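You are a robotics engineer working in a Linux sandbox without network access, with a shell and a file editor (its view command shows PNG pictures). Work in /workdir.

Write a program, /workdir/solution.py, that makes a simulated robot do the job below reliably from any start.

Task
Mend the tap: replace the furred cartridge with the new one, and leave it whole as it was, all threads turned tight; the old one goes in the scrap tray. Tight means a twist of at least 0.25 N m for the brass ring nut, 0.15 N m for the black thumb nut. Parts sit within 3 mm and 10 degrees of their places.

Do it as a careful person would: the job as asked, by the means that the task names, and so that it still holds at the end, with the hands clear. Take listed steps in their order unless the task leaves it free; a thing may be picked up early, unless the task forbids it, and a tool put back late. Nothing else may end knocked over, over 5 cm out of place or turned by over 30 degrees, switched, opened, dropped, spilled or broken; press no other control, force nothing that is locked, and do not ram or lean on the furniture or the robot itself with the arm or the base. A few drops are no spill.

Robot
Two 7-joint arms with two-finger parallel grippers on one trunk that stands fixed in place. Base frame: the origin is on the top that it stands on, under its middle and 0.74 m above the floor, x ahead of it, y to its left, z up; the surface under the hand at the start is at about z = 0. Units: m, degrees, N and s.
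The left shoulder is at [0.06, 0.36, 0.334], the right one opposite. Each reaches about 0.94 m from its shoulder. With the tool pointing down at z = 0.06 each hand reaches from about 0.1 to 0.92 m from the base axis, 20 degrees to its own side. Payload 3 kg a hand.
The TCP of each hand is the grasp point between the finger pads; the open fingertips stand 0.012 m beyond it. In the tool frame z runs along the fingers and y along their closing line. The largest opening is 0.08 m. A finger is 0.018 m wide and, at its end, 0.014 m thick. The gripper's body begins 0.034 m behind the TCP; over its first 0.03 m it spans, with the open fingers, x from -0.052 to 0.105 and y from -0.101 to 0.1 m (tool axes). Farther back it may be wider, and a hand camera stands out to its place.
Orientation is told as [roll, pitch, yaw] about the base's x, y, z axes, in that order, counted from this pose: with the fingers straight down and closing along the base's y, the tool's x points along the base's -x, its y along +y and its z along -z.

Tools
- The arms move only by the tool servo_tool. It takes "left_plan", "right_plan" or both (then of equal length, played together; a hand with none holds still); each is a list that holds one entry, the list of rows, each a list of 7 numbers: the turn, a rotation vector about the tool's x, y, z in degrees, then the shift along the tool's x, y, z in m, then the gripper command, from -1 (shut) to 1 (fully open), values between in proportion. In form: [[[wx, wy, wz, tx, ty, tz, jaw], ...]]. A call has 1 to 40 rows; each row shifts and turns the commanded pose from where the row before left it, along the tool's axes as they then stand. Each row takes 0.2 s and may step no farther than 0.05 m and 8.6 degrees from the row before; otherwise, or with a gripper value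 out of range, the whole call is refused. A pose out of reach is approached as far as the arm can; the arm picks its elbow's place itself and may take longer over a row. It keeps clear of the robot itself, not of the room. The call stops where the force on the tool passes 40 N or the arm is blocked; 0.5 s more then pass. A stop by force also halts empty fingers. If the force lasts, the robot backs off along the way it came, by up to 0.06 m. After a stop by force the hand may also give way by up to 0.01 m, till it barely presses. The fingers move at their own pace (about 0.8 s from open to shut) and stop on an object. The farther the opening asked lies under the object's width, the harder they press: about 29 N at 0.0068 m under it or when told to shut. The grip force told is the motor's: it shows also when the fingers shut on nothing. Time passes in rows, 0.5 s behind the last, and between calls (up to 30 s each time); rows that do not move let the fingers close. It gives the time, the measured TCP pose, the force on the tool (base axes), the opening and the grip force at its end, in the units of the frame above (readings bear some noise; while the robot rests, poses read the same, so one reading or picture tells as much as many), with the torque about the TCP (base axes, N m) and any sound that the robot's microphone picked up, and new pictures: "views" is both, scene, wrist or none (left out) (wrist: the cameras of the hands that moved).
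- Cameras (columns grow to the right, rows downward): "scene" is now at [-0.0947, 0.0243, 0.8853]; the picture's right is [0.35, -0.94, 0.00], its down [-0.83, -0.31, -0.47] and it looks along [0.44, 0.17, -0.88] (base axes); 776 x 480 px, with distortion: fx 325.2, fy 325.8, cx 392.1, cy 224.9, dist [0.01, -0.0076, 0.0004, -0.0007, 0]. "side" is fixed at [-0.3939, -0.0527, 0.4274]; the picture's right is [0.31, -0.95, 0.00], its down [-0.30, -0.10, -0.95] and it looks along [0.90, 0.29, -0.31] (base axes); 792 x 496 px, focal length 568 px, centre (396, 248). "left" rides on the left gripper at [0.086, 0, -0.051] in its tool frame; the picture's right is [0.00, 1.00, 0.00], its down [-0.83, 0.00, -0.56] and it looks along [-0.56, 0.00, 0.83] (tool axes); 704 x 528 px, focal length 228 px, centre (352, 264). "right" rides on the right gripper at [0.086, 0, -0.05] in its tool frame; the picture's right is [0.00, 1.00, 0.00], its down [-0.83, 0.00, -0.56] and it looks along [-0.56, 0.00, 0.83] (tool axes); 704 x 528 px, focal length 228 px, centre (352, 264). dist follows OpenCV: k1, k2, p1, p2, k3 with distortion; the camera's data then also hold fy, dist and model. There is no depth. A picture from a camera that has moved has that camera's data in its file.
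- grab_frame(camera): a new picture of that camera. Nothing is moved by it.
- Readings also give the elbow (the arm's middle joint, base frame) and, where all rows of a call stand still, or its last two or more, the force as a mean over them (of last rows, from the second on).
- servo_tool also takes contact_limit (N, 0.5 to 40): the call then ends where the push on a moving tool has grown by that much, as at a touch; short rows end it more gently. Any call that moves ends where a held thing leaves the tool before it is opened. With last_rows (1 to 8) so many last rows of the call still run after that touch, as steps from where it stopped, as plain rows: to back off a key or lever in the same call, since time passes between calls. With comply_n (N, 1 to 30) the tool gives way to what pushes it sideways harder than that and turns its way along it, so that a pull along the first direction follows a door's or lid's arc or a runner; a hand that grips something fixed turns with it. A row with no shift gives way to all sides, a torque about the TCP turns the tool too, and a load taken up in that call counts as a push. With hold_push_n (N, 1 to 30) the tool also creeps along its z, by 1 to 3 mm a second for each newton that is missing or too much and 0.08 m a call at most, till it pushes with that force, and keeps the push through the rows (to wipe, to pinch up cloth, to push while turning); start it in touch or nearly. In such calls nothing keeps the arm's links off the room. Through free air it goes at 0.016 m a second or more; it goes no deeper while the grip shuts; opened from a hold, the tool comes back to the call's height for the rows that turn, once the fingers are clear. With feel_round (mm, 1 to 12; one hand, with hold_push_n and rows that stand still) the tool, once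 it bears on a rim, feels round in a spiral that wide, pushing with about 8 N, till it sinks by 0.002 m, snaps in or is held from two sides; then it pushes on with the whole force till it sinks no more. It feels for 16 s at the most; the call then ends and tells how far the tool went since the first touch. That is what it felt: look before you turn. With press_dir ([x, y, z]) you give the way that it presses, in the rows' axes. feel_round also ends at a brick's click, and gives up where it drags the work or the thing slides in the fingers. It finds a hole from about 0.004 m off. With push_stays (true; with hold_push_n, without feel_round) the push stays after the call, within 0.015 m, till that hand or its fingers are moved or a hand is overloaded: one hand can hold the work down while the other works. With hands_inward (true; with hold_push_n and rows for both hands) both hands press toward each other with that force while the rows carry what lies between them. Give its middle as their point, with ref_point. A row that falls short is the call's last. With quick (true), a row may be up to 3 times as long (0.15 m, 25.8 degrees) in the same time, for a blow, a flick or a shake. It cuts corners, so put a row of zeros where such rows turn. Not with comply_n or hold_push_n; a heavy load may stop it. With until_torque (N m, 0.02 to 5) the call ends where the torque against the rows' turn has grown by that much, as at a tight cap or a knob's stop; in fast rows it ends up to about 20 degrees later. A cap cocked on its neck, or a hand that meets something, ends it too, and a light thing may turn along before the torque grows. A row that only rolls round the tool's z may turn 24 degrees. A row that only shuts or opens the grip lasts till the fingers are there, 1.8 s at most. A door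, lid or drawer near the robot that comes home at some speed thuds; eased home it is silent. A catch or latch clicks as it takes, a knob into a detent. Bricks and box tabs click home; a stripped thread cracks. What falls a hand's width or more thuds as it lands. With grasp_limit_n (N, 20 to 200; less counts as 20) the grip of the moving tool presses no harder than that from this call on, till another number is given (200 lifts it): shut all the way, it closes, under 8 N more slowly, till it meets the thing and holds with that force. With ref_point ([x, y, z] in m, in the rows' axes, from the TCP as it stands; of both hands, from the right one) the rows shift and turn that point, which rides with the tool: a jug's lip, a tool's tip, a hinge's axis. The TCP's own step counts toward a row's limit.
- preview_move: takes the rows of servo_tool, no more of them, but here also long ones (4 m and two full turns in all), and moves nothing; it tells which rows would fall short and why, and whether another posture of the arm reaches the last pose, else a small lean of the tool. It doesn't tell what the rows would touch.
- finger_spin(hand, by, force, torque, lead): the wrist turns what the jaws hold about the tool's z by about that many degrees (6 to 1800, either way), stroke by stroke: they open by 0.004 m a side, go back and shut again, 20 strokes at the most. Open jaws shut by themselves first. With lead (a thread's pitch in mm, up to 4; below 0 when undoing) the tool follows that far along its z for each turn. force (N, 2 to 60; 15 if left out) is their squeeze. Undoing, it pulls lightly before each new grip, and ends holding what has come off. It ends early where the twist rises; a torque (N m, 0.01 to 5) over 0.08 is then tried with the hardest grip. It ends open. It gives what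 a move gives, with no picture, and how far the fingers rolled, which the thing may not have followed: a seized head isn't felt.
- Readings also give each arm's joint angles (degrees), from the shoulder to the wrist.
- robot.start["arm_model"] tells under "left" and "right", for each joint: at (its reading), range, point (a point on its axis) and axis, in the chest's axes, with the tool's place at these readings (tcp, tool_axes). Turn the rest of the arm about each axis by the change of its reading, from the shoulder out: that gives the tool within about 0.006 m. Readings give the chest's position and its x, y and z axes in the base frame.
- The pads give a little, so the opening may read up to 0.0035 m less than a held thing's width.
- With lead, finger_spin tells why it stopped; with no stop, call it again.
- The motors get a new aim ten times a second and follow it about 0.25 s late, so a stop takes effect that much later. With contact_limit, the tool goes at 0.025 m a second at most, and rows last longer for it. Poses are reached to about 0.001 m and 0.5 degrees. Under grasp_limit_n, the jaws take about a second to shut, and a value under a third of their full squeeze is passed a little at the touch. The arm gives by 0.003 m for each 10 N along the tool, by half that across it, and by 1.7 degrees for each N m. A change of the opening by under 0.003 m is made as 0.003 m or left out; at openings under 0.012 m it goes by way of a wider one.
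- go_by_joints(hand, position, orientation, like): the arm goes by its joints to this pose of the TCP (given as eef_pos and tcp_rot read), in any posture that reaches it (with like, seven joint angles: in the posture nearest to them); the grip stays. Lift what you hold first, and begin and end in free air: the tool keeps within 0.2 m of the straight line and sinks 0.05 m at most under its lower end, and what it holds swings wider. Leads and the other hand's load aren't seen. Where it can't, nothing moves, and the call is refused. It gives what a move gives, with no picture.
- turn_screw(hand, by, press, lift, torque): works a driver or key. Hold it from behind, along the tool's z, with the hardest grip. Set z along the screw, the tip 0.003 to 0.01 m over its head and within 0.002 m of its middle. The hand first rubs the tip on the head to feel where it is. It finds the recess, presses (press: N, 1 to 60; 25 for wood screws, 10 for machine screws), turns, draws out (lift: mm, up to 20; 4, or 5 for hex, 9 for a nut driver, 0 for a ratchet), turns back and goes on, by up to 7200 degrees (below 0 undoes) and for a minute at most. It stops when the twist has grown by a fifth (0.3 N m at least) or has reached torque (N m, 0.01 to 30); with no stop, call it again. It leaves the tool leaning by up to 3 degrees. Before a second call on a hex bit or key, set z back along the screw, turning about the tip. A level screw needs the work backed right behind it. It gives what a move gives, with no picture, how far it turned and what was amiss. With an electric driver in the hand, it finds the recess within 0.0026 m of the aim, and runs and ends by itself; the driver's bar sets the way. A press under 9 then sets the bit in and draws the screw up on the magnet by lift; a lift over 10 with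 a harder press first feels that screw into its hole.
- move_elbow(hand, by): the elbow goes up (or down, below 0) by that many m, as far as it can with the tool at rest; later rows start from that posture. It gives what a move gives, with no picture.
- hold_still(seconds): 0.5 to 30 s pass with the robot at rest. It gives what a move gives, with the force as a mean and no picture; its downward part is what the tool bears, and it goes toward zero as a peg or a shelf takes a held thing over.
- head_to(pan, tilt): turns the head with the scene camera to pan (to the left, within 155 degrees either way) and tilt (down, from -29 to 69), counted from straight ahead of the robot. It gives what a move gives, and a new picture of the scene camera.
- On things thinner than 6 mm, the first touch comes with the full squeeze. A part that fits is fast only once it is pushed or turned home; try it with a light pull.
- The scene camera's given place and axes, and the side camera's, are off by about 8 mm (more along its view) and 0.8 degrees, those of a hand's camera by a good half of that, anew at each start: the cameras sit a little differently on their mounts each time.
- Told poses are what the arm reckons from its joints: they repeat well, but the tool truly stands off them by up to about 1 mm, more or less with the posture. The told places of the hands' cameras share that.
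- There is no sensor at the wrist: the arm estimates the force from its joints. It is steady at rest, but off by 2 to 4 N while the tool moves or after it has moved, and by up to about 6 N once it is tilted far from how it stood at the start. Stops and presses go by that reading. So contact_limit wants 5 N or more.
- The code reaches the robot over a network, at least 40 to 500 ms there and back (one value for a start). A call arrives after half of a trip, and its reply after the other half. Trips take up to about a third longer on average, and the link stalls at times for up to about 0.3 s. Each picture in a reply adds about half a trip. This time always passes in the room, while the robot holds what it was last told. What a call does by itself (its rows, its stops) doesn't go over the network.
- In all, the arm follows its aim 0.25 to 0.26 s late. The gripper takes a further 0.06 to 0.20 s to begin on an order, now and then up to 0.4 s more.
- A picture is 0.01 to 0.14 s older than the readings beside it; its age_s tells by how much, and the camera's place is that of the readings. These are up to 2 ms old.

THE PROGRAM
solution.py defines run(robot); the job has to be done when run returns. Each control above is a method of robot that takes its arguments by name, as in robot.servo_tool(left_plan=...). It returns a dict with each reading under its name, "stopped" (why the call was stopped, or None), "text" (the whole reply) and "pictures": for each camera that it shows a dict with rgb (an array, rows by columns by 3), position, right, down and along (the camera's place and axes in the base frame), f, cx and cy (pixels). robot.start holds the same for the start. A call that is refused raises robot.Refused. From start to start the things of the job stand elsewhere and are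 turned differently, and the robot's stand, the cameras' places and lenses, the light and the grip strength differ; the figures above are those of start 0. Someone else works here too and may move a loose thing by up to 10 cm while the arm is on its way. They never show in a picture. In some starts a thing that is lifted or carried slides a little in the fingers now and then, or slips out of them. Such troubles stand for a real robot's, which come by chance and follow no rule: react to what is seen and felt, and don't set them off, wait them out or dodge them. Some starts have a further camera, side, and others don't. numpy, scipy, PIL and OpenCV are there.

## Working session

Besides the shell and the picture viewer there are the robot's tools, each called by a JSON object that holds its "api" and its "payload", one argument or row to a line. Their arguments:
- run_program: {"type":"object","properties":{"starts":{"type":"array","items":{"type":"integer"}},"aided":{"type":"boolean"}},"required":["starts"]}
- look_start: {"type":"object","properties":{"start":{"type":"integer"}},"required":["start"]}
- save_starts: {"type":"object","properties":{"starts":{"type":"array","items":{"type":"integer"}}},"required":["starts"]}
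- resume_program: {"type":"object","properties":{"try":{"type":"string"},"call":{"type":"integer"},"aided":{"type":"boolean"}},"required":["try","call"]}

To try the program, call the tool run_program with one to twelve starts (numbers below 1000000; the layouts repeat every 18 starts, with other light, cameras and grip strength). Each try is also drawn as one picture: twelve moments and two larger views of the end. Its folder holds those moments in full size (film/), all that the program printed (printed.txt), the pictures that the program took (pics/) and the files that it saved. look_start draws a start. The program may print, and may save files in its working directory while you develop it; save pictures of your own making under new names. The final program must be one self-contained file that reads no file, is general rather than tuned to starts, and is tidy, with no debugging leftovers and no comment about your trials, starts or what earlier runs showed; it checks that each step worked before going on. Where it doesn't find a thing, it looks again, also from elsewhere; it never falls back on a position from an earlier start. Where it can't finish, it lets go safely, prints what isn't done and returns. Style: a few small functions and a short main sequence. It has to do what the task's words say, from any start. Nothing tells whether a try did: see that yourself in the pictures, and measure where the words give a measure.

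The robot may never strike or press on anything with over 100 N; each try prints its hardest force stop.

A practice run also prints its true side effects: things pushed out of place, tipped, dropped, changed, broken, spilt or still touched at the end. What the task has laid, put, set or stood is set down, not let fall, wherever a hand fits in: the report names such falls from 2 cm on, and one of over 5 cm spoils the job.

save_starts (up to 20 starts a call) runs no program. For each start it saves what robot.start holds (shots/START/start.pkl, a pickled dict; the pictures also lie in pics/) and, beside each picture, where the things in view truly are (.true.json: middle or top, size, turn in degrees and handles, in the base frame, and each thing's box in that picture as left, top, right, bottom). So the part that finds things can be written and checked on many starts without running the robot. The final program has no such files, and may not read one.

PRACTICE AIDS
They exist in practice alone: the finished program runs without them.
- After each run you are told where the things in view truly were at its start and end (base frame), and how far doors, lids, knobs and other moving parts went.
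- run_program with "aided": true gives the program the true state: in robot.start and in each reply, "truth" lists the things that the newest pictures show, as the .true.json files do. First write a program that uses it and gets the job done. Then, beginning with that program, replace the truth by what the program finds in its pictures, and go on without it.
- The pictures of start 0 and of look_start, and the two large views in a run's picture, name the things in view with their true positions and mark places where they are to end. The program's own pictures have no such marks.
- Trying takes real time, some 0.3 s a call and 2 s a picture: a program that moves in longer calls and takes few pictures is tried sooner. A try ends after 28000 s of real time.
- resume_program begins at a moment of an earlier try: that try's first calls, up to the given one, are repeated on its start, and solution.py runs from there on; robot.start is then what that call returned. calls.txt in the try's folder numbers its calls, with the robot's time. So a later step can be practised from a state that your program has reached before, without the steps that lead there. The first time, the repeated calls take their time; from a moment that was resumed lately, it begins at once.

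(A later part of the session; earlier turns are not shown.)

```bash
cd /workdir && cat src/d_arm.py src/b_things.py && cat dev/ringhead.py && cat build.sh
```

```text
# --------------------------------------------------------------------- arm

def lean(tool):
    return tilt(tool @ DOWN)


def hover(tool):
    """Where the straight, slow approach to a pose begins."""
    return tool @ twist((0, 0, -np.clip(0.2 - tool[2, 3], 0.035, 0.09) - lean(tool) / 1500))


def stages(way, bend, roll):
    """Joint angles along a way, so close that no joint bends and the tool doesn't roll by more between them."""
    return [way[0]] + [joints for a, b in zip(way, way[1:]) for joints in
                       np.linspace(a, b, int((abs(b - a) / ([bend] * 6 + [roll])).max()) + 2)[1:]]


class Arm:
    """One arm: its readings, its kinematics and its moves.

    grasp is the load's pose in the tool's frame; mount corrects the told pose of the hand's camera.
    aim is the pose that it last set out for; mishaps are such poses after which something went wrong.
    """

    def __init__(self, robot, hand):
        self.robot, self.hand, self.reply = robot, hand, robot.start
        self.model = {key: np.array(value) for key, value in robot.start["arm_model"][hand].items()}
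        self.chest, self.home = np.eye(4), np.eye(4)
        self.chest[:3] = np.c_[np.transpose(robot.start["chest axes"]), robot.start["chest position"]]
        self.home[:3] = np.c_[self.model["tool_axes"].T, self.model["tcp"]]
        self.screws = np.zeros((7, 4, 4))
        self.screws[:, :3, :3] = np.cross(np.eye(3), self.model["axis"][:, None])
        self.screws[:, :3, 3] = np.cross(self.model["point"], self.model["axis"])
        self.shoulder, self.side = apply(self.chest, self.model["point"][0]), self.model["axis"][0, 2]
        self.jaw, self.mount, self.calibrated = 1.0, np.eye(4), False
        self.load = self.grasp = self.held_gap = None
        self.aim, self.mishaps, self.snapped = self.pose, [], False
        self.bearing = heading(self.pose[:3, 3] - self.shoulder)
        self.choose_parking([0.4], np.zeros((1, 3)))

    def choose_parking(self, heights, points):
        """Where the arm waits: drawn in, near the bearing that it began at, and as high as there is room."""
        for z, turn in product(heights, (0, 8, -8, 16, -16, 24, -24)):
            goal = pose((*self.shoulder[:2], z), self.bearing + turn) @ pose(0.34 * X) @ DOWN
            if (joints := self.solve(goal)) is not None and self.clearance(joints, points, 0.08) > 0.025:
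                self.parking, self.points_at_rest = goal, self.points(joints)
                return

    def read(self, name):
        return np.array(self.reply[f"{self.hand}_{name}"])

    @property
    def pose(self):
        return pose(self.read("eef_pos"), *self.read("tcp_rot")[::-1]) @ DOWN

    @property
    def gap(self):
        return float(self.read("finger_gap"))

    @property
    def parked(self):
        return apart(self.pose, self.parking) < 0.02

    @property
    def slipped(self):
        return self.load and ("left the tool" in (self.reply["stopped"] or "") or abs(self.gap - self.held_gap) > 0.004)

    def forward(self, joints):
        """The tool's pose, and each joint's place and axis."""
        angles = np.radians(joints - self.model["at"])[:, None, None]
        steps = np.eye(4) + np.sin(angles) * self.screws + (1 - np.cos(angles)) * self.screws @ self.screws
        links = np.array(list(accumulate(steps, np.matmul, initial=self.chest)))[1:]
        places, axes = [np.einsum("jik,jk->ji", links[:, :3, :3], self.model[key]) for key in ("point", "axis")]
        return links[-1] @ self.home, places + links[:, :3, 3], axes

    def refine(self, joints, goal):
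        """Joint angles for a pose, found from a guess with the third joint left as it is, or None."""
        for _ in range(14):
            tool, places, axes = self.forward(joints)
            error = np.r_[goal[:3, 3] - tool[:3, 3], turn_of(goal @ inv(tool))]
            if norm(error) < 2e-4:
                return joints
            jacobian = np.c_[np.cross(axes, tool[:3, 3] - places), axes].T * [1, 1, 0, 1, 1, 1, 1]
            step = jacobian.T @ np.linalg.solve(jacobian @ jacobian.T + 1e-4 * np.eye(6), error)
            joints = joints + np.degrees(step) / max(1, abs(step).max() / 0.4)
        return None

    def room(self, joints):
        return np.minimum(joints - self.model["range"][:, 0], self.model["range"][:, 1] - joints)

    def solve(self, goal):
        """Joint angles for a pose, with the elbow straight up and clear of the limits, or None."""
        bearing = heading(goal[:3, 3] - 0.2 * goal[:3, 2] - self.shoulder)
        roll = bearing + 90 - heading(goal[:3, 1] + goal[:3, 2] * goal[2, 1] / (1.001 - goal[2, 2]))
        joints = self.refine(np.array([self.side * bearing, 0, 0, 140, 0, 40, self.side * roll]), goal)
        if joints is None:
            return None
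        middle = self.model["range"].mean(1)
        joints = (joints - middle + 180) % 360 + middle - 180
        return joints if (self.room(joints) > [20, 10, 0, 0.5, 15, 12, 10]).all() and joints[3] > 35 else None

    def wrist(self, joints):
        """The tool's pose, and the middles of balls of 0.07 m that cover the wrist, the forearm and the elbow."""
        tool, places, _ = self.forward(joints)
        return tool, np.array([tool[:3, 3] - 0.155 * tool[:3, 2], tool[:3, 3] - 0.23 * tool[:3, 2],
                               *np.linspace(places[5], places[3], 4)])

    def points(self, joints):
        """Points that stand for this hand, wrist and shoulder, for the other arm to keep clear of."""
        tool, balls = self.wrist(joints)
        shoulder = self.shoulder + np.r_[np.outer((-0.07, 0.07), self.forward(joints)[2][1]), np.outer((0, -0.1, -0.2), Z)]
        hand, spokes = hand_points(self.gap), Rotation.create_group("I").apply(X)
        return np.concatenate([apply(tool, hand), *(balls[:, None] + 0.07 * spokes), *(shoulder[:, None] + 0.1 * spokes)])

    def hand_clearance(self, tool, points, gap):
        """How near the hand and its load come to the points, and the gripper's body to the table."""
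        local = apply(inv(tool), points[cdist([tool[:3, 3] - 0.04 * tool[:3, 2]], points)[0] < 0.16])
        of_load = box_distance(apply(inv(self.grasp), local), self.load.low, self.load.high) if self.load else 1
        return min(hand_distance(local, gap), of_load, bottom(tool, BODY_CORNERS))

    def clearance(self, joints, points, gap):
        """The same for all of the arm from the elbow on."""
        tool, balls = self.wrist(joints)
        return min(self.hand_clearance(tool, points, gap), cdist(balls, points).min() - 0.07, balls[:, 2].min() - 0.07)

    def mishaps_near(self, goal):
        return sum(apart(goal, mishap) < 0.04 and turned(goal, mishap) < 25 for mishap in self.mishaps)

    def cost(self, goal, points, gap, margin):
        """How awkward it is to come down to a pose; infinite if it is out of reach or too near the points."""
        if self.hand_clearance(goal, points, gap) < margin or (low := self.solve(goal)) is None:
            return np.inf
        high = self.solve(hover(goal))
        if high is None or self.clearance(high, points, gap) < 0.022 or self.solve(between(goal, hover(goal), 0.5)) is None:
            return np.inf
        if any(self.clearance(joints, points, gap) < margin for joints in np.linspace(low, high, 4, endpoint=False)):
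            return np.inf
        strain = 1 - np.minimum(self.room(low), self.room(high)) / [30, 20, 1, 8, 30, 20, 60]
        return strain.clip(0).sum() + abs(high[6] - self.read("joint angles")[6]) / 400 + 2 * self.mishaps_near(hover(goal))

    def call(self, tool, **options):
        """Use a tool of the robot; tell why it stopped, if it did."""
        self.reply = getattr(self.robot, tool)(**options)
        self.snapped |= "snap" in str(self.reply.get("heard"))
        if self.slipped:
            raise Retry(f"the {self.load.name} slipped")
        return self.reply["stopped"] or ""

    def follow(self, path, **options):
        """Run through the poses, one a row."""
        steps = [inv(a) @ b for a, b in zip([self.pose] + path, path)]
        rows = [[*np.degrees(turn_of(step)).tolist(), *step[:3, 3].tolist(), self.jaw] for step in steps]
        for first in range(0, len(rows), 40):
            plan = {f"{self.hand}_plan": [rows[first:first + 40]]}
            if stopped := self.call("servo_tool", views="none", **plan, **options):
                return stopped
        return ""

    def move(self, goal, step=0.012, **options):
        start = self.pose
        rows = int(max(apart(start, goal) / step, turned(start, goal) / 6)) + 1
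        return self.follow([between(start, goal, (k + 1) / rows) for k in range(rows)], **options)

    def settle(self, goal, within=0.0005):
        """Go straight to a pose, in a few goes if need be."""
        for _ in range(4):
            if apart(self.pose, goal) < within and turned(self.pose, goal) < 1200 * within:
                return
            if stopped := self.move(goal):
                raise Retry(f"the {self.hand} hand was stopped ({stopped})")
        if apart(self.pose, goal) > 0.004:
            raise Retry(f"the {self.hand} hand fell short")

    def creep(self, goal, force=7):
        """Go toward a pose till something is touched, the last bit very slowly; tell how far short it ended."""
        if (way := apart(self.pose, goal)) > 0.02:
            self.move(between(goal, self.pose, 0.012 / way), step=0.005, contact_limit=force)
        self.move(goal, step=0.0012, contact_limit=force)
        return apart(self.pose, goal)

    def press(self, force):
        """Push down on what is just under the tool, so slowly that the force is hardly passed."""
        self.move(raised(self.pose, -0.018), step=0.0006, contact_limit=force)

    def wind_back(self, way):
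        """Roll the hand back, so that the wrist has room for strokes that way (1 is clockwise)."""
        start, angle = self.pose, self.side * (self.model["range"][6].mean() - self.read("joint angles")[6]) - 100 * way
        self.follow([start @ pose(yaw=roll) for roll in np.linspace(0, angle, int(abs(angle) / 8) + 2)[1:]])

    def jaws(self, gap):
        self.jaw = float(np.clip(gap / 0.04 - 1, -1, 1))
        self.follow([self.pose])

    def close_on(self, goal, width):
        """From over a pose, come down to it and shut the jaws on something of that width."""
        if self.creep(goal) > 0.004:
            raise Retry("the fingers met something on the way down")
        self.settle(goal)
        self.jaws(0)
        if abs(self.gap - width) > 0.004:
            raise Retry("the jaws did not get what they were to take")

    def hold(self, part, grasp):
        self.load, self.grasp, self.held_gap, self.jaw, part.pose = part, grasp, self.gap, -1.0, None

    def rise(self):
        """Draw the hand straight back, and bring the elbow up if turning a nut has swung it aside."""
        stopped = self.move(hover(self.pose), step=0.008)
        if not stopped and abs(self.read("joint angles")[2]) > 45:
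            self.wind_back(0)
            self.call("move_elbow", hand=self.hand, by=0.3)
        return stopped

    def withdraw(self):
        self.jaws(opening(self.gap))
        self.rise()

    def let_go(self):
        self.load.pose, self.load = self.pose @ self.grasp, None
        self.withdraw()

    def in_free_air(self, joints, points):
        tool = self.forward(joints)[0]
        lowest = bottom(tool @ self.grasp, self.load.corners) if self.load else tool[2, 3]
        return lowest > 0.05 and self.clearance(joints, points, self.gap) > 0.02

    def route(self, goal, points):
        """The lowest and straightest clear way to over a pose, as joint angles to pass, or None."""
        now = self.read("joint angles")
        for detour, height in product((0, -0.07, 0.07, -0.14, 0.14), np.arange(0.1, 0.5, 0.025)):
            first, last = [raised(end, max(0, height - end[2, 3])) for end in (self.pose, goal)]
            way = [self.refine(now, first), self.solve(last)]
            if way[0] is None or self.room(way[0]).min() < (-3 if lean(first) < 3 else 1):
                way[0] = now
            if detour and way[1] is not None:
                halfway = self.forward(np.mean(way, axis=0))[0]
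                outward = pose(yaw=heading(halfway[:3, 3] - self.shoulder))[:3, 0]
                way.insert(1, self.solve(twist(detour * outward) @ halfway))
            if all(joints is not None for joints in way) and all(self.in_free_air(joints, points) for joints in stages(way, 4, 10)):
                return way
        return None

    def swing(self, joints):
        """Go by the joints to a posture; if that is refused, follow the same way in rows."""
        tool = self.forward(joints)[0]
        orientation = Rotation.from_matrix((tool @ DOWN)[:3, :3]).as_euler("xyz", degrees=True)
        try:
            stopped = self.call("go_by_joints", hand=self.hand, position=tool[:3, 3].tolist(),
                                orientation=orientation.tolist(), like=joints.tolist())
        except self.robot.Refused:
            stopped = self.follow([self.forward(on)[0] for on in stages([self.read("joint angles"), joints], 1, 3)[1:]])
        if stopped or apart(self.pose, tool) > 0.02:
            raise Retry(f"the {self.hand} hand did not get there ({stopped or 'out of reach'})")

    def travel(self, goal, points):
        """Rise, go across by the joints in short stages, and come down to a pose."""
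        self.aim = goal
        if apart(self.pose, goal) < 0.015 and turned(self.pose, goal) < 16:
            return self.settle(goal, 0.0015)
        if (way := self.route(goal, points)) is None:
            raise Retry("there is no free way for the hand")
        if (rise := self.forward(way[0])[0][2, 3] - self.pose[2, 3]) > 0.005:
            self.move(raised(self.pose, rise))
        for joints in stages([self.read("joint angles")] + way[1:], 60, 360)[1:]:
            self.swing(joints)
        self.settle(goal, 0.0015)


# ------------------------------------------------------------------ things

# In the tool's frame: boxes for the gripper's body and the camera's bar, and for a finger counted from its pad.
BODY = np.array([[(-0.03, -0.103, -0.11), (0.03, 0.103, -0.034)], [(-0.053, -0.03, -0.1), (0.106, 0.03, -0.042)]])
FINGER = np.array([[(-0.01, 0, -0.005), (0.01, 0.015, 0.012)], [(-0.011, 0, -0.034), (0.011, 0.027, -0.005)]])
BODY_CORNERS = np.array([(x, y, z) for box in BODY for x in box[:, 0] for y in box[:, 1] for z in box[:, 2]])
FINGERTIPS = np.array([(-0.009, 0, 0.012), (0.009, 0, 0.012)])
X, Y, Z = np.eye(3)


def opening(width):
    return min(width + 0.022, 0.08)


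def finger_distance(points, gap):
    folded = np.c_[points[:, 0], abs(points[:, 1]) - gap / 2, points[:, 2]]
    return min(box_distance(folded, *box) for box in FINGER)


def hand_distance(points, gap):
    return min(finger_distance(points, gap), *(box_distance(points, *box) for box in BODY))


def hand_points(gap):
    boxes = [*BODY] + [(box + Y * gap / 2) * (1, side, 1) for box in FINGER for side in (1, -1)]
    return np.concatenate([np.stack(np.meshgrid(*np.linspace(*box, 8).T), -1).reshape(-1, 3) for box in boxes])


class Thing:
    """A rigid thing. Its origin is the middle of its foot; its first solid has its main colour.

    rests: the (pitch, spin) angles that it may lie at; yaws: the headings that look different
    sure: the share of its outline that has to be found in the pictures
    """

    def __init__(self, name, solids, rests=((0, 0),), yaws=range(0, 360, 15), sure=0.42):
        self.name, self.solids, self.sure, self.pieces, self.pose = name, solids, sure, [self], None
        self.edges = np.concatenate([solid.edges for solid in solids])
        self.colours = np.concatenate([[solid.colour] * len(solid.edges) for solid in solids])
        self.corners = np.concatenate([solid.corners for solid in solids])
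        self.low, self.high = self.corners.min(0), self.corners.max(0)
        self.size = norm(self.high - self.low)
        skin = np.concatenate([solid.skin for solid in solids])
        self.points = skin[np.unique(np.round(skin / max(0.005, self.size / 40)), axis=0, return_index=True)[1]]
        self.rests = [self.resting(pose(yaw=yaw, pitch=pitch) @ pose(yaw=spin))
                      for pitch, spin in rests for yaw in (range(0, 360, 15) if pitch % 180 else yaws)]

    def resting(self, where):
        """The pose raised or lowered so that the thing just touches the table."""
        return raised(where, -bottom(where, self.corners))

    def middle(self, where):
        return apply(where, (self.low + self.high) / 2)


class Part(Thing):
    """A part of the tap.

    handles: what the jaws may take, as (middle, closing line or None if round, width); the first is for mounting
    hold: height of the TCP over its foot for mounting; sides: tool headings for that, if it isn't round
    seat: height of its foot on the tap; bears: how far over that its thread or snap begins
    """

    def __init__(self, name, solids, rests, handles, hold, seat, bears=0.0, sides=(), pitch=0.0, torque=0.0, push=18,
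                 sure=0.42):
        super().__init__(name, solids, rests, range(0, 360, 15) if sides else [0], sure)
        self.handles, self.hold, self.sides, self.width = handles, hold, sides, handles[0][2]
        self.seat, self.bears, self.pitch, self.torque, self.push = seat, bears, pitch, torque, push

    def square_grips(self):
        """The poses, in its own frame, of a tool that holds it for mounting."""
        return [pose((0, 0, self.hold), side) @ DOWN for side in self.sides or YAWS]

    def counter_grips(self, grasp, width):
        """The square grips that a second hand has room for."""
        hand, across = apply(inv(grasp), hand_points(width)), heading(inv(grasp)[:3, 1])
        grips = [pose((0, 0, self.hold), side) @ DOWN for side in self.sides or (across, across + 180)]
        return [grip for grip in grips if hand_distance(apply(inv(grip), hand), opening(self.width)) > 0.003]

    def grips(self):
        """All tool poses that take it as it lies, each with the width between the pads."""
        for middle, line, width in self.handles:
            if line is None:
                level = abs(self.pose[2, 2]) > 0.96
                yaws = heading(self.pose[:3, 0]) + np.arange(0, 360, 10) if level else heading(self.pose[:3, 2]) + np.array([0, 180])
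            else:
                line = self.pose[:3, :3] @ line
                yaws = heading(line) + np.array([90, 270]) if abs(line[2]) < 0.5 else []
            for tool in (pose(apply(self.pose, np.array(middle)), yaw, pitch) @ DOWN for yaw in yaws for pitch in TILTS):
                tool = raised(tool, max(0, bottom(self.pose, self.corners) + 0.002 - bottom(tool, FINGERTIPS)))
                local = apply(inv(tool) @ self.pose, self.points)
                if local[:, 2].min() > -0.032 and finger_distance(local, width + 0.008) > 0:
                    yield tool, width


def cartridge(name, body, stem):
    solids = [lathe([(17.5, 0), (17.5, 34.6)], body), lathe([(12, 34.6), (12, 46.5)], body),
              block((-2.5, 2.5), (-20.3, -16), (12, 28), "beige"),
              block((-4.5, 4.5), (-4.5, 4.5), (46.5, 66.8), stem), lathe([(2.9, 66.8), (2.9, 77), (1.8, 78.4)], stem)]
    handles = [((0, 0, 0.064), X, 0.009), ((0, 0, 0.064), Y, 0.009), ((0, 0, 0.02), None, 0.035)]
    return Part(name, solids, [(0, 0), (90, 0)], handles, hold=0.063, seat=0.078, sides=(90, 0, 180, 270), sure=0.35)


def tap_parts():
    """The parts in the order that they come off, and the new cartridge."""
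    disc = [(0, 0), (180, 0), (90, 0)]
    knob = Part("black thumb nut", [lathe([(12.3, 0), (12.3, 14), (8, 16), (2, 17)], "black"), hole(3.1, 0)], disc,
                [((0, 0, 0.008), None, 0.024)], hold=0.0145, seat=0.150, bears=0.0033, pitch=0.001, torque=0.18)
    lever = Part("mixer lever", [lathe([(19, 0), (19, 17.8), (16, 21)], "chrome"),
                                 block((0, 79.2), (-7.3, 7.3), (9, 15.7), "chrome"),
                                 hole(3.4, 21), block((-4.8, 4.8), (-4.8, 4.8), (-0.1, 0.1))],
                 [(0, 0), (180, 0), (90, 82), (90, -82)],
                 [((0, 0, 0.0105), None, 0.038), ((0, 0, 0.0105), Z, 0.021), ((0.05, 0, 0.012), Y, 0.0146),
                  ((0.064, 0, 0.012), Z, 0.007)], hold=0.014, seat=0.129, sides=(180, 0), push=8)
    cover = Part("chrome cover", [lathe([(27.7, 0), (27.7, 23.8), (24, 27.8)], "chrome", -1), hole(12.8, 27.8),
                                  hole(25.5, 0)], disc, [((0, 0, 0.013), None, 0.055)], hold=0.0265, seat=0.098, bears=0.0015)
    ring = Part("brass ring nut", [lathe([(24.2, 0), (24.2, 16.2)], "brass", -1), hole(12.8, 16.6), hole(20.5, 0)], disc,
                [((0, 0, 0.008), None, 0.048)], hold=0.019, seat=0.102, bears=0.005, pitch=0.0015, torque=0.28)
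    return [knob, lever, cover, ring, cartridge("furred cartridge", "beige", ""), cartridge("new cartridge", "blue", "brass")]


def gripper(gap):
    """What of the gripper its camera sees, in the tool's frame."""
    outlines = [(0.7, 10.4), (15, 10.4), (0.7, -4.6), (15, -4.6)], [(9, -4.6), (20, -4.6), (12, -40), (28, -40)]
    return [Solid([(x, side * (500 * gap + y), z) for x in (-10, 10) for y, z in outline])
            for outline in outlines for side in (1, -1)] + [block((-26, 26), (-101, 101), (-100, -36))]


def robot_bodies(shoulders):
    poles = [Solid([(20 + x - 0.17 * z, y, z) for x in (-half, half) for y in (-half, half) for z in heights])
             for half, heights in ((11, (110, 320)), (40, (320, 700)))]
    mast = Thing("mast", [lathe([(50, 0), (50, 60)]), block((-100, 76), (-30, 30), (60, 110))] + poles)
    mast.pose = pose()
    bases = [Thing("base", [lathe([(100, 0), (95, 300)])]) for _ in shoulders]
    for base, shoulder in zip(bases, shoulders):
        base.pose = pose((*shoulder[:2], 0))
    return [mast] + bases


class Scene:
    """What stands where. A thing has no pose while it is held or lost."""

    def __init__(self, shoulders):
        screws = [Solid(hole(4, 18.8).corners * 1000 + (x, y, 0)) for x in (-48, 48) for y in (-38, 38)]
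        self.tap = Thing("tap", [block((-60, 60), (-50, 50), (0, 18), "wood"), lathe([(27.7, 18), (27.7, 98)]),
                                 block((0, 140), (-12.7, 12.7), (50, 62.5), "chrome"),
                                 lathe([(19.5, 98), (19.5, 109)])] + screws)
        rim = [(x * (50 + 10 * np.cos(a)), y * (40 + 10 * np.sin(a)), z) for a in np.radians([0, 22, 45, 68, 90])
               for x in (1, -1) for y in (1, -1) for z in (0, 29)]
        self.tray = Thing("scrap tray", [Solid(rim, "yellow", 1)], yaws=range(0, 180, 15))
        self.tray.points = self.tray.points[(abs(self.tray.points[:, :2]) > (0.054, 0.044)).any(1)]
        self.leaflet = Thing("leaflet", [Solid([(x, y, z) for x in (-210, 210) for y, z in ((-96, 0), (38, 265), (96, 0))],
                                               "white")], yaws=range(0, 360, 10), sure=0.25)
        self.parts = self.knob, self.lever, self.cover, self.ring, self.old, self.new = tap_parts()
        slope = Solid([(x - 0.5 * z, y, 450 + z) for x in (0, 0.1) for y in (-900, 900) for z in (0, 650)])
        self.wall = Thing("wall", [block((0, 0.1), (-900, 900), (0, 450)), slope], yaws=[0])
        self.things = [self.tap, self.tray, self.leaflet, self.wall] + self.parts + robot_bodies(shoulders)
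        self.table, self.sides, self.cluttered = None, np.array([(0, 0, -1.0)]), []

    def map_table(self, points, bare):
        """Note the places with bare table around them, the table's sides, and the sloping wall behind the leaflet."""
        room = KDTree(points[~bare]).query(points)[0]
        self.table = points[room > 0.06]
        self.sides = ConvexHull(cv2.boxPoints(cv2.minAreaRect(np.float32(points[room > 0.025, :2])))).equations
        back = self.sides[np.argmax(self.sides @ (*self.leaflet.pose[:2, 3], 1))]
        self.wall.pose = pose(yaw=heading(back)) @ twist(-back[2] * X)

    def from_edge(self, places):
        return -(places[:, :2] @ self.sides[:, :2].T + self.sides[:, 2]).max(1)

    def seat(self, part):
        return raised(self.tap.pose, part.seat)

    def place_tap(self, where, parts):
        self.tap.pose = where
        for part in parts:
            part.pose = self.seat(part)

    def on_tap(self, where):
        return norm(where[:2, 3] - self.tap.pose[:2, 3]) < 0.015 and where[2, 3] > 0.06 and tilt(where) < 45

    def has_room(self, thing, where):
        """A part can't be inside the tap's body."""
        points = apply(inv(self.tap.pose) @ where, thing.points) if thing in self.parts and not self.on_tap(where) else Z[None]
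        return not ((norm(points[:, :2], axis=1) < 0.024) & (points[:, 2] < 0.095)).any()

    def in_tray(self, part):
        return (abs(apply(inv(self.tray.pose) @ part.pose, part.corners)[:, :2]) < self.tray.high[:2]).all()

    def stack(self):
        return [part for part in self.parts if part.pose is not None and self.on_tap(part.pose)]

    def whole_tap(self, parts):
        """The tap with these parts on their seats, as one thing."""
        whole = Thing("tap", self.tap.solids + [Solid((solid.corners + (0, 0, part.seat)) * 1000, solid.colour)
                                                for part in parts for solid in part.solids])
        whole.pieces = [self.tap] + parts
        return whole

    def obstacles(self, *without):
        return np.concatenate([apply(thing.pose, thing.points) for thing in self.things
                               if thing.pose is not None and thing not in without])

    def floor(self, places):
        """The height of what a part would lie on: the table, the tap's plate or the tray."""
        return sum(height * (abs(apply(inv(thing.pose), places)[..., :2]) < (0.06, 0.05)).all(-1)
                   for thing, height in ((self.tap, 0.018), (self.tray, 0.004)) if thing.pose is not None)

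    def settled(self, part, where):
        """A measured pose, set level if it is nearly so, and set down on what it is near."""
        if abs(where[2, 2]) > 0.99:
            where = pose(where[:3, 3], heading(where[:3, 0]), roll=180 * (where[2, 2] < 0))
        foot, floor = bottom(where, part.corners), self.floor(part.middle(where))
        return where if foot > floor + 0.01 else raised(part.resting(where), floor * (foot > floor - 0.009))

    def tidied(self, thing, where):
        """A measured pose as it is worked with: round parts keep their heading, and parts on the tap count as level."""
        if thing not in self.parts:
            return where
        where = self.settled(thing, where)
        if self.on_tap(where):
            x, y, z = apply(where, thing.hold * Z)
            centred = norm(self.tap.pose[:2, 3] - (x, y)) < 0.003
            where = pose((*(self.tap.pose[:2, 3] if centred else (x, y)), z - thing.hold), heading(where[:3, 0]))
        if not thing.sides and abs(where[2, 2]) > 0.99:
            return pose(where[:3, 3], heading((self.tap if thing.pose is None else thing).pose[:3, 0]), roll=tilt(where))
        return where


def run(robot):
    hand = "right"
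    class A(Arm):
        def __init__(self):
            self.robot, self.hand, self.reply, self.load, self.jaw, self.snapped = robot, hand, robot.start, None, -1.0, False
    arm = A()
    def ring():
        t = [t for t in robot.grab_frame(camera=hand).get("truth", []) if "ring" in t["name"]]
        return t and (t[0]["centre"], t[0]["foot_top_z"], t[0]["yaw"], t[0].get("tilt"))
    def say(*a):
        s = arm.reply["stopped"] or ""
        print(*a, (1000 * arm.pose[:3, 3]).round(1), "%.1f" % (1000 * arm.gap), arm.read("contact_force"), s[15:18], s.partition("tool ")[2][:26], arm.reply.get("heard") or "", flush=True)
    goal = pose((0.3181, -0.191, 0.123), -45 + 180) @ DOWN
    if turned(goal, arm.pose) > 90: goal = pose((0.3181, -0.191, 0.123), -45) @ DOWN
    say("start")
#!/bin/bash
# build.sh [dev files...] : solution.py = sources (+ development hooks)
cd /workdir && cat src/[a-f]_*.py "$@" > solution.py && python3 -c "import ast;ast.parse(open('solution.py').read())" && wc -l solution.py
```

```bash
cd /workdir && cat src/a_geometry.py src/e_find.py; cat dev/hook.py; cat /tmp/t.py 2>/dev/null
```

```text
"""Mend the tap: strip it, swap the cartridge and build it up again."""
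from contextlib import suppress
from itertools import accumulate, chain, islice, product

import cv2
import numpy as np
from numpy.linalg import inv, norm
from scipy.spatial import ConvexHull, KDTree
from scipy.spatial.distance import cdist
from scipy.spatial.transform import Rotation

DOWN = np.diag([-1.0, 1.0, -1.0, 1.0])
TILTS = sorted(range(-55, 56, 5), key=abs)
YAWS = np.arange(0, 360, 18)


class Retry(Exception):
    """A step went wrong in a way that another go may mend."""


class GiveUp(Exception):
    """The job can't be finished."""


# ---------------------------------------------------------------- geometry

def twist(shift, turn=(0, 0, 0)):
    result = np.eye(4)
    result[:3, :3] = cv2.Rodrigues(np.asarray(turn, float))[0]
    result[:3, 3] = shift
    return result


def pose(at=(0, 0, 0), yaw=0.0, pitch=0.0, roll=0.0):
    result = twist(at)
    result[:3, :3] = Rotation.from_euler("xyz", [roll, pitch, yaw], degrees=True).as_matrix()
    return result


def turn_of(transform):
    return cv2.Rodrigues(transform[:3, :3])[0].ravel()


def apply(transform, points):
    return points @ transform[:3, :3].T + transform[:3, 3]


def raised(transform, by):
    return twist((0, 0, by)) @ transform


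def heading(vector):
    return np.degrees(np.arctan2(vector[1], vector[0]))


def tilt(transform):
    return np.degrees(np.arccos(transform[2, 2].clip(-1, 1)))


def apart(a, b):
    return norm(a[:3, 3] - b[:3, 3])


def turned(a, b):
    return np.degrees(norm(turn_of(inv(a) @ b)))


def between(start, goal, share):
    step = inv(start) @ goal
    return start @ twist(step[:3, 3] * share, turn_of(step) * share)


def bottom(transform, points):
    return apply(transform, points)[:, 2].min()


def grid(middle, radius, step):
    """Points on the table within a circle."""
    ticks = np.arange(-int(radius / step), int(radius / step) + 1) * step
    points = np.stack(np.meshgrid(ticks, ticks, [0.0]), -1).reshape(-1, 3)
    return points[norm(points, axis=1) <= radius] + [middle[0], middle[1], 0]


def box_distance(points, low, high):
    """How near the points come to a box."""
    outside = points - points.clip(low, high)
    return np.sqrt(np.einsum("pk,pk->p", outside, outside).min(initial=1.0))


class Solid:
    """A convex piece of a thing, with sample points on its edges and faces. It may be open at its top (1) or foot (-1)."""

    def __init__(self, corners_mm, colour="", mouth=0):
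        self.corners, self.colour, self.mouth = np.array(corners_mm, float) / 1000, colour, mouth
        hull = ConvexHull(self.corners)
        normals = hull.equations[:, :3]
        spacing = max(0.002, np.ptp(self.corners, axis=0).max() / 50)
        edges, skin = [], []
        for face, (triangle, neighbours) in enumerate(zip(hull.simplices, hull.neighbors)):
            for opposite, other in enumerate(neighbours):
                if other > face and normals[face] @ normals[other] < 0.9999:
                    a, b = self.corners[np.delete(triangle, opposite)]
                    count = max(1, round(norm(b - a) / spacing))
                    along = (b - a) / count * np.sign(np.cross(normals[face], normals[other]) @ (b - a))
                    edges += [[a + (b - a) * (k + 0.5) / count, along, normals[face], normals[other]]
                              for k in range(count)]
            a, b, c = self.corners[triangle]
            count = int(max(norm(b - a), norm(c - a)) / spacing / 2) + 1
            skin += [a + ((b - a) * i + (c - a) * j) / count for i in range(count + 1) for j in range(count + 1 - i)]
        self.planes = np.unique(hull.equations.round(7), axis=0)
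        self.edges, self.skin = np.array(edges), np.array(skin)

    def hides(self, eye, points):
        room = -(self.planes[:, :3] @ eye + self.planes[:, 3]) - 0.0003
        rate = (points - eye) @ self.planes[:, :3].T + 1e-12
        entries, leaves = np.where(rate < 0, room / rate, 0), np.where(rate > 0, room / rate, 1).min(1)
        seen_inside = (self.planes[entries.argmax(1), 2] * self.mouth > 0.99) & (leaves > 0.99)
        return (entries.max(1) < leaves.clip(max=1)) & ~seen_inside


def lathe(profile, colour="", mouth=0):
    angles = np.radians(np.arange(0, 360, 10))
    return Solid([(r * np.cos(a), r * np.sin(a), z) for r, z in profile for a in angles], colour, mouth)


def hole(radius, z):
    """The rim of a hole, as a disc too thin to hide anything."""
    return lathe([(radius, z - 0.1), (radius, z + 0.1)])


def block(xs, ys, zs, colour=""):
    return Solid([(x, y, z) for x in xs for y in ys for z in zs], colour)


# ----------------------------------------------------------------- finding

HIGH = 0.34   # a hand at this height is over everything on the table


class Lookout:
    """Moves the hands about the table, one at a time, and finds things with their cameras."""

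    def __init__(self, robot):
        self.robot, self.arms = robot, [Arm(robot, hand) for hand in ("left", "right")]
        self.scene = Scene([arm.shoulder for arm in self.arms])
        self.arm = self.worker = None

    def other(self, arm):
        return self.arms[arm is self.arms[0]]

    def obstacles(self, arm, *without):
        """What an arm has to keep clear of while the other is parked."""
        return np.r_[self.scene.obstacles(*without), self.other(arm).points_at_rest]

    def in_the_way(self):
        """What the working arm has to keep clear of now."""
        other = self.other(self.arm)
        return np.r_[self.scene.obstacles(), other.points(other.read("joint angles"))]

    def go(self, goal):
        self.arm.travel(goal, self.in_the_way())

    def use(self, arm):
        """Park the other arm, and work with this one from now on."""
        self.arm = self.other(arm)
        if not self.arm.parked:
            self.go(self.arm.parking)
        self.arm = arm
        if not arm.calibrated:
            self.calibrate()

    def look(self):
        arm = self.arm
        screens = [(arm, gripper(arm.gap), arm.pose)]
        if arm.load:
            screens.append((arm.load, arm.load.solids, arm.pose @ arm.grasp))
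        picture = self.robot.grab_frame(camera=arm.hand)["pictures"][arm.hand]
        return View(picture, self.scene.things, arm.mount, screens)

    def look_around(self, at, height):
        """Views of a point from three sides, from as near over it and as near that height as the arm can."""
        arm, views, points = self.arm, [], self.in_the_way()
        stations = np.concatenate([grid(at, 0.24, 0.04) + z * Z for z in height + np.arange(-0.12, 0.2, 0.04) if z > 0.11])
        stations = stations[norm((stations - (*at[:2], height)) * (1, 1, 0.5), axis=1).argsort()]
        for roll in (-80, 45, 170)[::1 if arm.read("joint angles")[6] > -45 else -1]:
            for goal in (pose(station, heading(station - arm.shoulder) + arm.side * roll) @ DOWN for station in stations):
                joints = arm.solve(goal)
                if joints is None or arm.mishaps_near(goal) or not arm.in_free_air(joints, points):
                    continue
                if arm.route(goal, points):
                    self.go(goal)
                    views.append(self.look())
                    break
        return views

    def guess(self, thing, views, middle, radius, step):
        """Rough poses of a thing near a point. A part may be on the table, in the tray or caught on the tap's stem."""
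        scene, places, patches = self.scene, grid(middle, radius, step), []
        places = places[scene.from_edge(places) > -0.02]
        if thing in scene.parts:
            places[:, 2] = scene.floor(places)
            by_tray = (abs(apply(inv(scene.tray.pose), places)[:, :2]) < scene.tray.high[:2] + 0.01).all(1)
            patches, places = list(coloured_patches(thing, views, places[by_tray])), places[~by_tray]
            if norm(middle[:2] - scene.tap.pose[:2, 3]) < radius + 0.02:
                patches.append(scene.tap.pose[:3, 3] + np.outer(np.arange(thing.seat, 0.165, 0.002), Z))
        return guesses(thing, views, chain(patches, coloured_patches(thing, views, places)), step, thing.rests)

    def recognise(self, thing, views, middle, radius):
        """The likeliest pose of a thing near a point, if it is sure enough, or None."""
        found = self.guess(thing, views, middle, radius, thing.size / 20)
        starts = [where for way in (0, 1, 2) for where in [where for where in found if round(tilt(where) / 90) == way][:6]]
        if thing in self.scene.parts:
            starts += [self.scene.settled(thing, fit(thing, start, views, FREE)) for start in starts]
        where, share = likeliest(thing, [start for start in starts if self.scene.has_room(thing, start)], views, FLAT)
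        if share and thing in (self.scene.old, self.scene.new):
            where, share = likeliest(thing, [where @ pose(yaw=spin) for spin in YAWS], views, FLAT)
        return self.scene.tidied(thing, where) if share > thing.sure and self.scene.has_room(thing, where) else None

    def head_views(self):
        yield [View(self.robot.start["pictures"]["scene"], self.scene.things)]
        yield [View(self.robot.start["pictures"][arm.hand], self.scene.things) for arm in self.arms]
        for pan in (35, 0, -35):
            yield [View(self.robot.head_to(pan=pan, tilt=60)["pictures"]["scene"], self.scene.things)]

    def survey(self):
        """Find the tap, choose the arm that works on it, and find all else on the table."""
        scene = self.scene
        whole = scene.whole_tap(scene.parts[:3])
        found = (self.recognise(whole, views, np.array([0.4, 0]), 0.65) for views in self.head_views())
        where = next((where for where in found if where is not None), None)
        if where is None:
            raise GiveUp("the tap is not to be seen")
        scene.place_tap(where, scene.parts[:5])
        self.worker = min(self.arms, key=lambda arm: norm(where[:3, 3] - arm.shoulder))
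        self.use(self.worker)
        for arm in self.arms:
            arm.choose_parking((0.62, 0.56, 0.5), scene.obstacles())
        self.use(self.worker)
        self.find_missing(where[:3, 3])

    def find_missing(self, near):
        for thing in [self.scene.tray] + self.scene.parts:
            if thing.pose is None:
                self.search(thing, near)

    def find_leaflet(self, views, near):
        for views in chain([views], self.head_views()):
            self.scene.leaflet.pose = self.recognise(self.scene.leaflet, views, near, 0.6)
            if self.scene.leaflet.pose is not None:
                return
        raise GiveUp("the leaflet, which the hands must keep clear of, is not to be seen")

    def calibrate(self):
        """Correct the camera's told place by the tap, seen from all sides. The worker also maps the table."""
        arm, scene = self.arm, self.scene
        stack, at = scene.stack(), scene.tap.pose[:3, 3]
        whole, views = scene.whole_tap(stack), []
        for height in (HIGH, 0.21):
            views += self.look_around(at, height)
            if scene.leaflet.pose is None:
                self.find_leaflet(views, at)
        step = whole.size / 40
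        patches = coloured_patches(whole, views, grid(at, 0.05, step))
        starts = guesses(whole, views, patches, step, [pose(yaw=heading(scene.tap.pose[:3, 0]))])
        where = fit(whole, (starts + [scene.tap.pose])[0], views, FLAT, (0.003, 0.003, 0.005) + (0.005,) * 3,
                    reaches=(20, 16, 12, 8, 6, 4, 3, 2, 2))
        if evidence(whole, where, views)[1] < whole.sure:
            raise Retry("the tap is not seen well enough")
        arm.mount, arm.calibrated = inv(views[0].told) @ views[0].pose, True
        if arm is self.worker:
            scene.place_tap(where, stack)
            points = grid(at, 0.8, 0.02)
            scene.map_table(points, np.any([view.sees(points) & (view.shows("table", points, 2) > 0.3) for view in views], 0))

    def confirm(self, thing):
        """Take one picture; if the thing is about where it should be, set its pose right."""
        leeway = ON_STEM if self.scene.on_tap(thing.pose) else FLAT
        where, share = measure(thing, thing.pose, [self.look()], leeway)
        thing.pose = self.scene.tidied(thing, where) if share > thing.sure else None
        return thing.pose is not None

    def is_bare(self, at, radius):
        """Take one picture; tell whether nothing has been put on the table round a point."""
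        view, points = self.look(), grid(at, radius, 0.004)
        in_plain_view = np.all([view.sees(points + aside) for aside in grid((0, 0), 0.015, 0.01)], axis=0)
        return (view.shows("table", points[in_plain_view], 2) < 0.1).sum() < 18

    def inspect(self, thing, at):
        """Look closely at a place; tell whether the thing lies there, in whatever way."""
        thing.pose = None
        views = self.look_around(at, at[2] + max(0.12, thing.high[2] + 0.07))
        thing.pose = self.recognise(thing, views, at, 0.02 + thing.size / 2)
        return thing.pose is not None

    def search(self, thing, near):
        """Look for a thing from high up, first around a point and then from other places."""
        thing.pose = None
        others = [spot for spot in grid(near, 0.6, 0.2) if cdist([spot], self.scene.table).min() < 0.05]
        for station in [near] + sorted(others, key=lambda spot: norm(spot - near))[1:]:
            if not self.arm.load:
                self.use(self.worker if norm(station - self.worker.shoulder) < 0.85 else self.other(self.worker))
            views = self.look_around(station, HIGH)
            starts = self.guess(thing, views, station, 0.4, thing.size / 12)
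            leads = [fit(thing, start, views, FLAT, reaches=(5, 3, 2, 2)) for start in distinct(starts, thing.size / 8)[:20]]
            for lead in distinct(sorted(leads, key=lambda lead: -evidence(thing, lead, views)[0]), thing.size / 2)[:3]:
                if self.inspect(thing, lead[:3, 3]):
                    return
        raise GiveUp(f"the {thing.name} is not to be found")

    def find(self, thing, near):
        if not self.inspect(thing, near):
            self.search(thing, near)

    def check_on(self, thing):
        """Make sure where a thing is that should be under the hand; tell whether it was there."""
        expected = thing.pose
        if not self.confirm(thing):
            self.find(thing, expected[:3, 3])
        return apart(thing.pose, expected) < 0.01 and turned(thing.pose, expected) < 15

    def check_grasp(self):
        """Look whether the load has slid in the fingers, and note how it sits then. One picture tells little along its view."""
        arm, view = self.arm, self.look()
        expected = arm.pose @ arm.grasp
        where, share = measure(arm.load, expected, [view], IN_HAND, axes=arm.pose)
        ray = expected[:3, 3] - view.pose[:3, 3]
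        if tilt(inv(expected) @ where) > 4:
            arm.grasp = inv(arm.pose) @ where
            raise Retry(f"the {arm.load.name} turned in the fingers")
        if norm(np.cross(where[:3, 3] - expected[:3, 3], ray / norm(ray))) > 0.0018:
            arm.grasp = inv(arm.pose) @ twist((where - expected)[:3, 3]) @ expected


# ---- development log (not part of the final program)
import json as _json, sys as _sys, time as _time, pickle as _pickle, builtins as _b
_LOG = open('log.txt', 'w'); _STATE = {'n': 0, 'truth': {}, 'depth': 0, 't': 0}
_NAMES = {'cartridge': 'new cartridge', 'mixer scrap': 'scrap tray'}
def _log(*a): _b.print('%5.0f' % _STATE['t'], ' ' * _STATE['depth'], *a, file=_LOG, flush=True)
def print(*a): _b.print('%.0f' % _STATE['t'], *a, flush=True); _log('!!!', *a)
def _fmt(v):
    if isinstance(v, Thing): return v.name + ('' if v.pose is None else '@' + _fmt(v.pose))
    if isinstance(v, Arm): return v.hand
    if isinstance(v, np.ndarray) and v.shape == (4, 4):
        t = tilt(v); t = 180 - t if t > 90 and _STATE.get('tool') else t
        return '(%.1f %.1f %.1f y%.0f t%.0f)' % (*v[:3, 3] * 1000, heading(v[:3, 0]), t)
    if isinstance(v, np.ndarray) and v.shape == (3,): return str((v * 1000).round().astype(int).tolist())
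    if isinstance(v, (list, tuple)): return '[%s]' % ' '.join(map(_fmt, v)) if len(v) < 4 else '[%d]' % len(v)
    if isinstance(v, float): return '%.4g' % v
    return type(v).__name__ if isinstance(v, View) else getattr(v, '__name__', str(v))
def _truth(thing):
    t = _STATE['truth'].get(getattr(thing, 'name', None))
    return '' if not t else 'TRUE %s z%s y%s t%s' % (t.get('centre') or t.get('top'), t.get('foot_top_z'), t.get('yaw'), t.get('tilt'))
def _trace(cls, name):
    f = getattr(cls, name)
    def g(self, *a, **k):
        if name not in ('confirm', 'recognise', 'check_grasp'): _log(name, *map(_fmt, a))
        _STATE['depth'] += 1; c = _time.process_time()
        try: r = f(self, *a, **k)
        finally: _STATE['depth'] -= 1
        if name in ('confirm', 'recognise', 'any_grip', 'meeting', 'calibrate', 'placing'):
            _log('=', name, _fmt(a[0]) if a else _fmt(self.arm.mount), '' if name == 'confirm' else _fmt(r), 'share %.2f' % _STATE.get('share', 0), _truth(a[0]) if a else '', 'cpu %.1f' % (_time.process_time() - c))
        return r
    g.__name__ = name; setattr(cls, name, g)
for _n in 'survey calibrate search inspect confirm recognise take put relay drag make_room find any_grip meeting hand_over recover take_off scrap fit_on insert unscrew tighten'.split(): _trace(Fitter, _n)
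_likeliest = likeliest
def likeliest(*a, **k):
    r = _likeliest(*a, **k); _STATE['share'], _STATE['fit'] = r[1], r[0]; return r
_grasp = Fitter.check_grasp
def _check(self):
    e = self.arm.pose @ self.arm.grasp
    try: _grasp(self)
    finally: _log('= grasp', (inv(self.arm.pose)[:3, :3] @ (_STATE['fit'] - e)[:3, 3] * 1000).round(1), 'tilt %.1f turn %.1f share %.2f' % (tilt(inv(e) @ _STATE['fit']), turned(e, _STATE['fit']), _STATE['share']), _fmt(e), _truth(self.arm.load))
Fitter.check_grasp = _check
_is_bare = Fitter.is_bare
def _bare(self, at, radius):
    r = _is_bare(self, at, radius); _log('= bare', r, _fmt(at)); return r
Fitter.is_bare = _bare
_call = Arm.call
def _logged(self, tool, **o):
    try: return _call(self, tool, **o)
    finally:
        r = self.reply; _STATE['t'] = r['t']; _STATE['tool'] = True
        heard = [l for l in r['text'].split('\n') if l.startswith(('heard', 'fingers rolled'))]
        kind = 'elbow' if tool == 'move_elbow' else 'joints' if tool == 'go_by_joints' else 'spin' if tool == 'finger_spin' else 'feel' if 'feel_round' in o else 'creep' if 'contact_limit' in o else 'rows'
        _log('.', self.hand[0], kind, _fmt(self.pose), 'gap %.1f' % (1000 * self.gap), 'F', r[self.hand + '_contact_force'], 'q', self.read('joint angles').round().astype(int).tolist(), ('like %s' % np.round(o['like']).astype(int).tolist()) if 'like' in o else '', (r['stopped'] or '')[:90], heard or '')
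        _STATE['tool'] = False
Arm.call = _logged
_look = Fitter.look
def _looked(self):
    grab = self.robot.grab_frame; got = {}
    class R:
        def grab_frame(_, **k): got.update(grab(**k)); return got
    robot, self.robot = self.robot, R()
    try: view = _look(self)
    finally: self.robot = robot
    pic = got['pictures'][self.arm.hand]; _STATE['n'] += 1; name = 'v%03d' % _STATE['n']
    _STATE['truth'].update({_NAMES.get(t['name'], t['name']): t for t in got.get('truth', [])})
    cv2.imwrite(name + '.png', pic['rgb'][:, :, ::-1])
    _json.dump({**{k: np.asarray(v).tolist() for k, v in pic.items() if k != 'rgb'}, 'tool': self.arm.pose.tolist(), 'gap': self.arm.gap, 'truth': got.get('truth', []), 'mount': self.arm.mount.tolist(), 'hand': self.arm.hand,
                'scene': [None if t.pose is None else t.pose.tolist() for t in self.scene.things], 'load': self.arm.load and self.arm.load.name, 'grasp': self.arm.grasp.tolist() if self.arm.load else None}, open(name + '.json', 'w'))
    _log('look', name); return view
Fitter.look = _looked
    rng = np.random.default_rng(1); out = open("rows.txt", "w"); n = 0
    short = lambda s: s.partition("tool ")[2][:26]
    for k in range(100):
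        d = rng.uniform(-0.5, 0.5, 2); h = rng.uniform(0.0035, 0.006)
        g = goal @ twist((*d / 1000, -h))
        try:
            arm.settle(raised(g, 0.008), 0.001)
            s = arm.move(g, step=0.0012, contact_limit=7); at = (1000 * (inv(goal) @ arm.pose)[:3, 3]).round(1)
            if s: print(k, at, "rim", short(s), file=out); arm.move(raised(arm.pose, 0.005), step=0.002); continue
            arm.jaws(0.06); s1 = arm.reply["stopped"] or ""; r = ring() if k < 8 else ""
            arm.settle(raised(goal, 0.002) @ twist((*rng.uniform(-0.0005, 0.0005, 2), 0)), 0.001); arm.jaws(0); s1 += arm.reply["stopped"] or ""
            held = arm.move(raised(arm.pose, 0.005), step=0.0012, contact_limit=5); s2 = arm.move(raised(arm.pose, 0.012), step=0.002)
            print(k, at, short(s1), "ENG" if held else "free", short(s2), r, file=out, flush=True)
        except Retry as e: print(k, e, file=out)
        if arm.gap < 0.04: arm.jaws(0.06); arm.settle(raised(goal, 0.002), 0.001); arm.jaws(0); arm.move(raised(arm.pose, 0.014), step=0.002)
```

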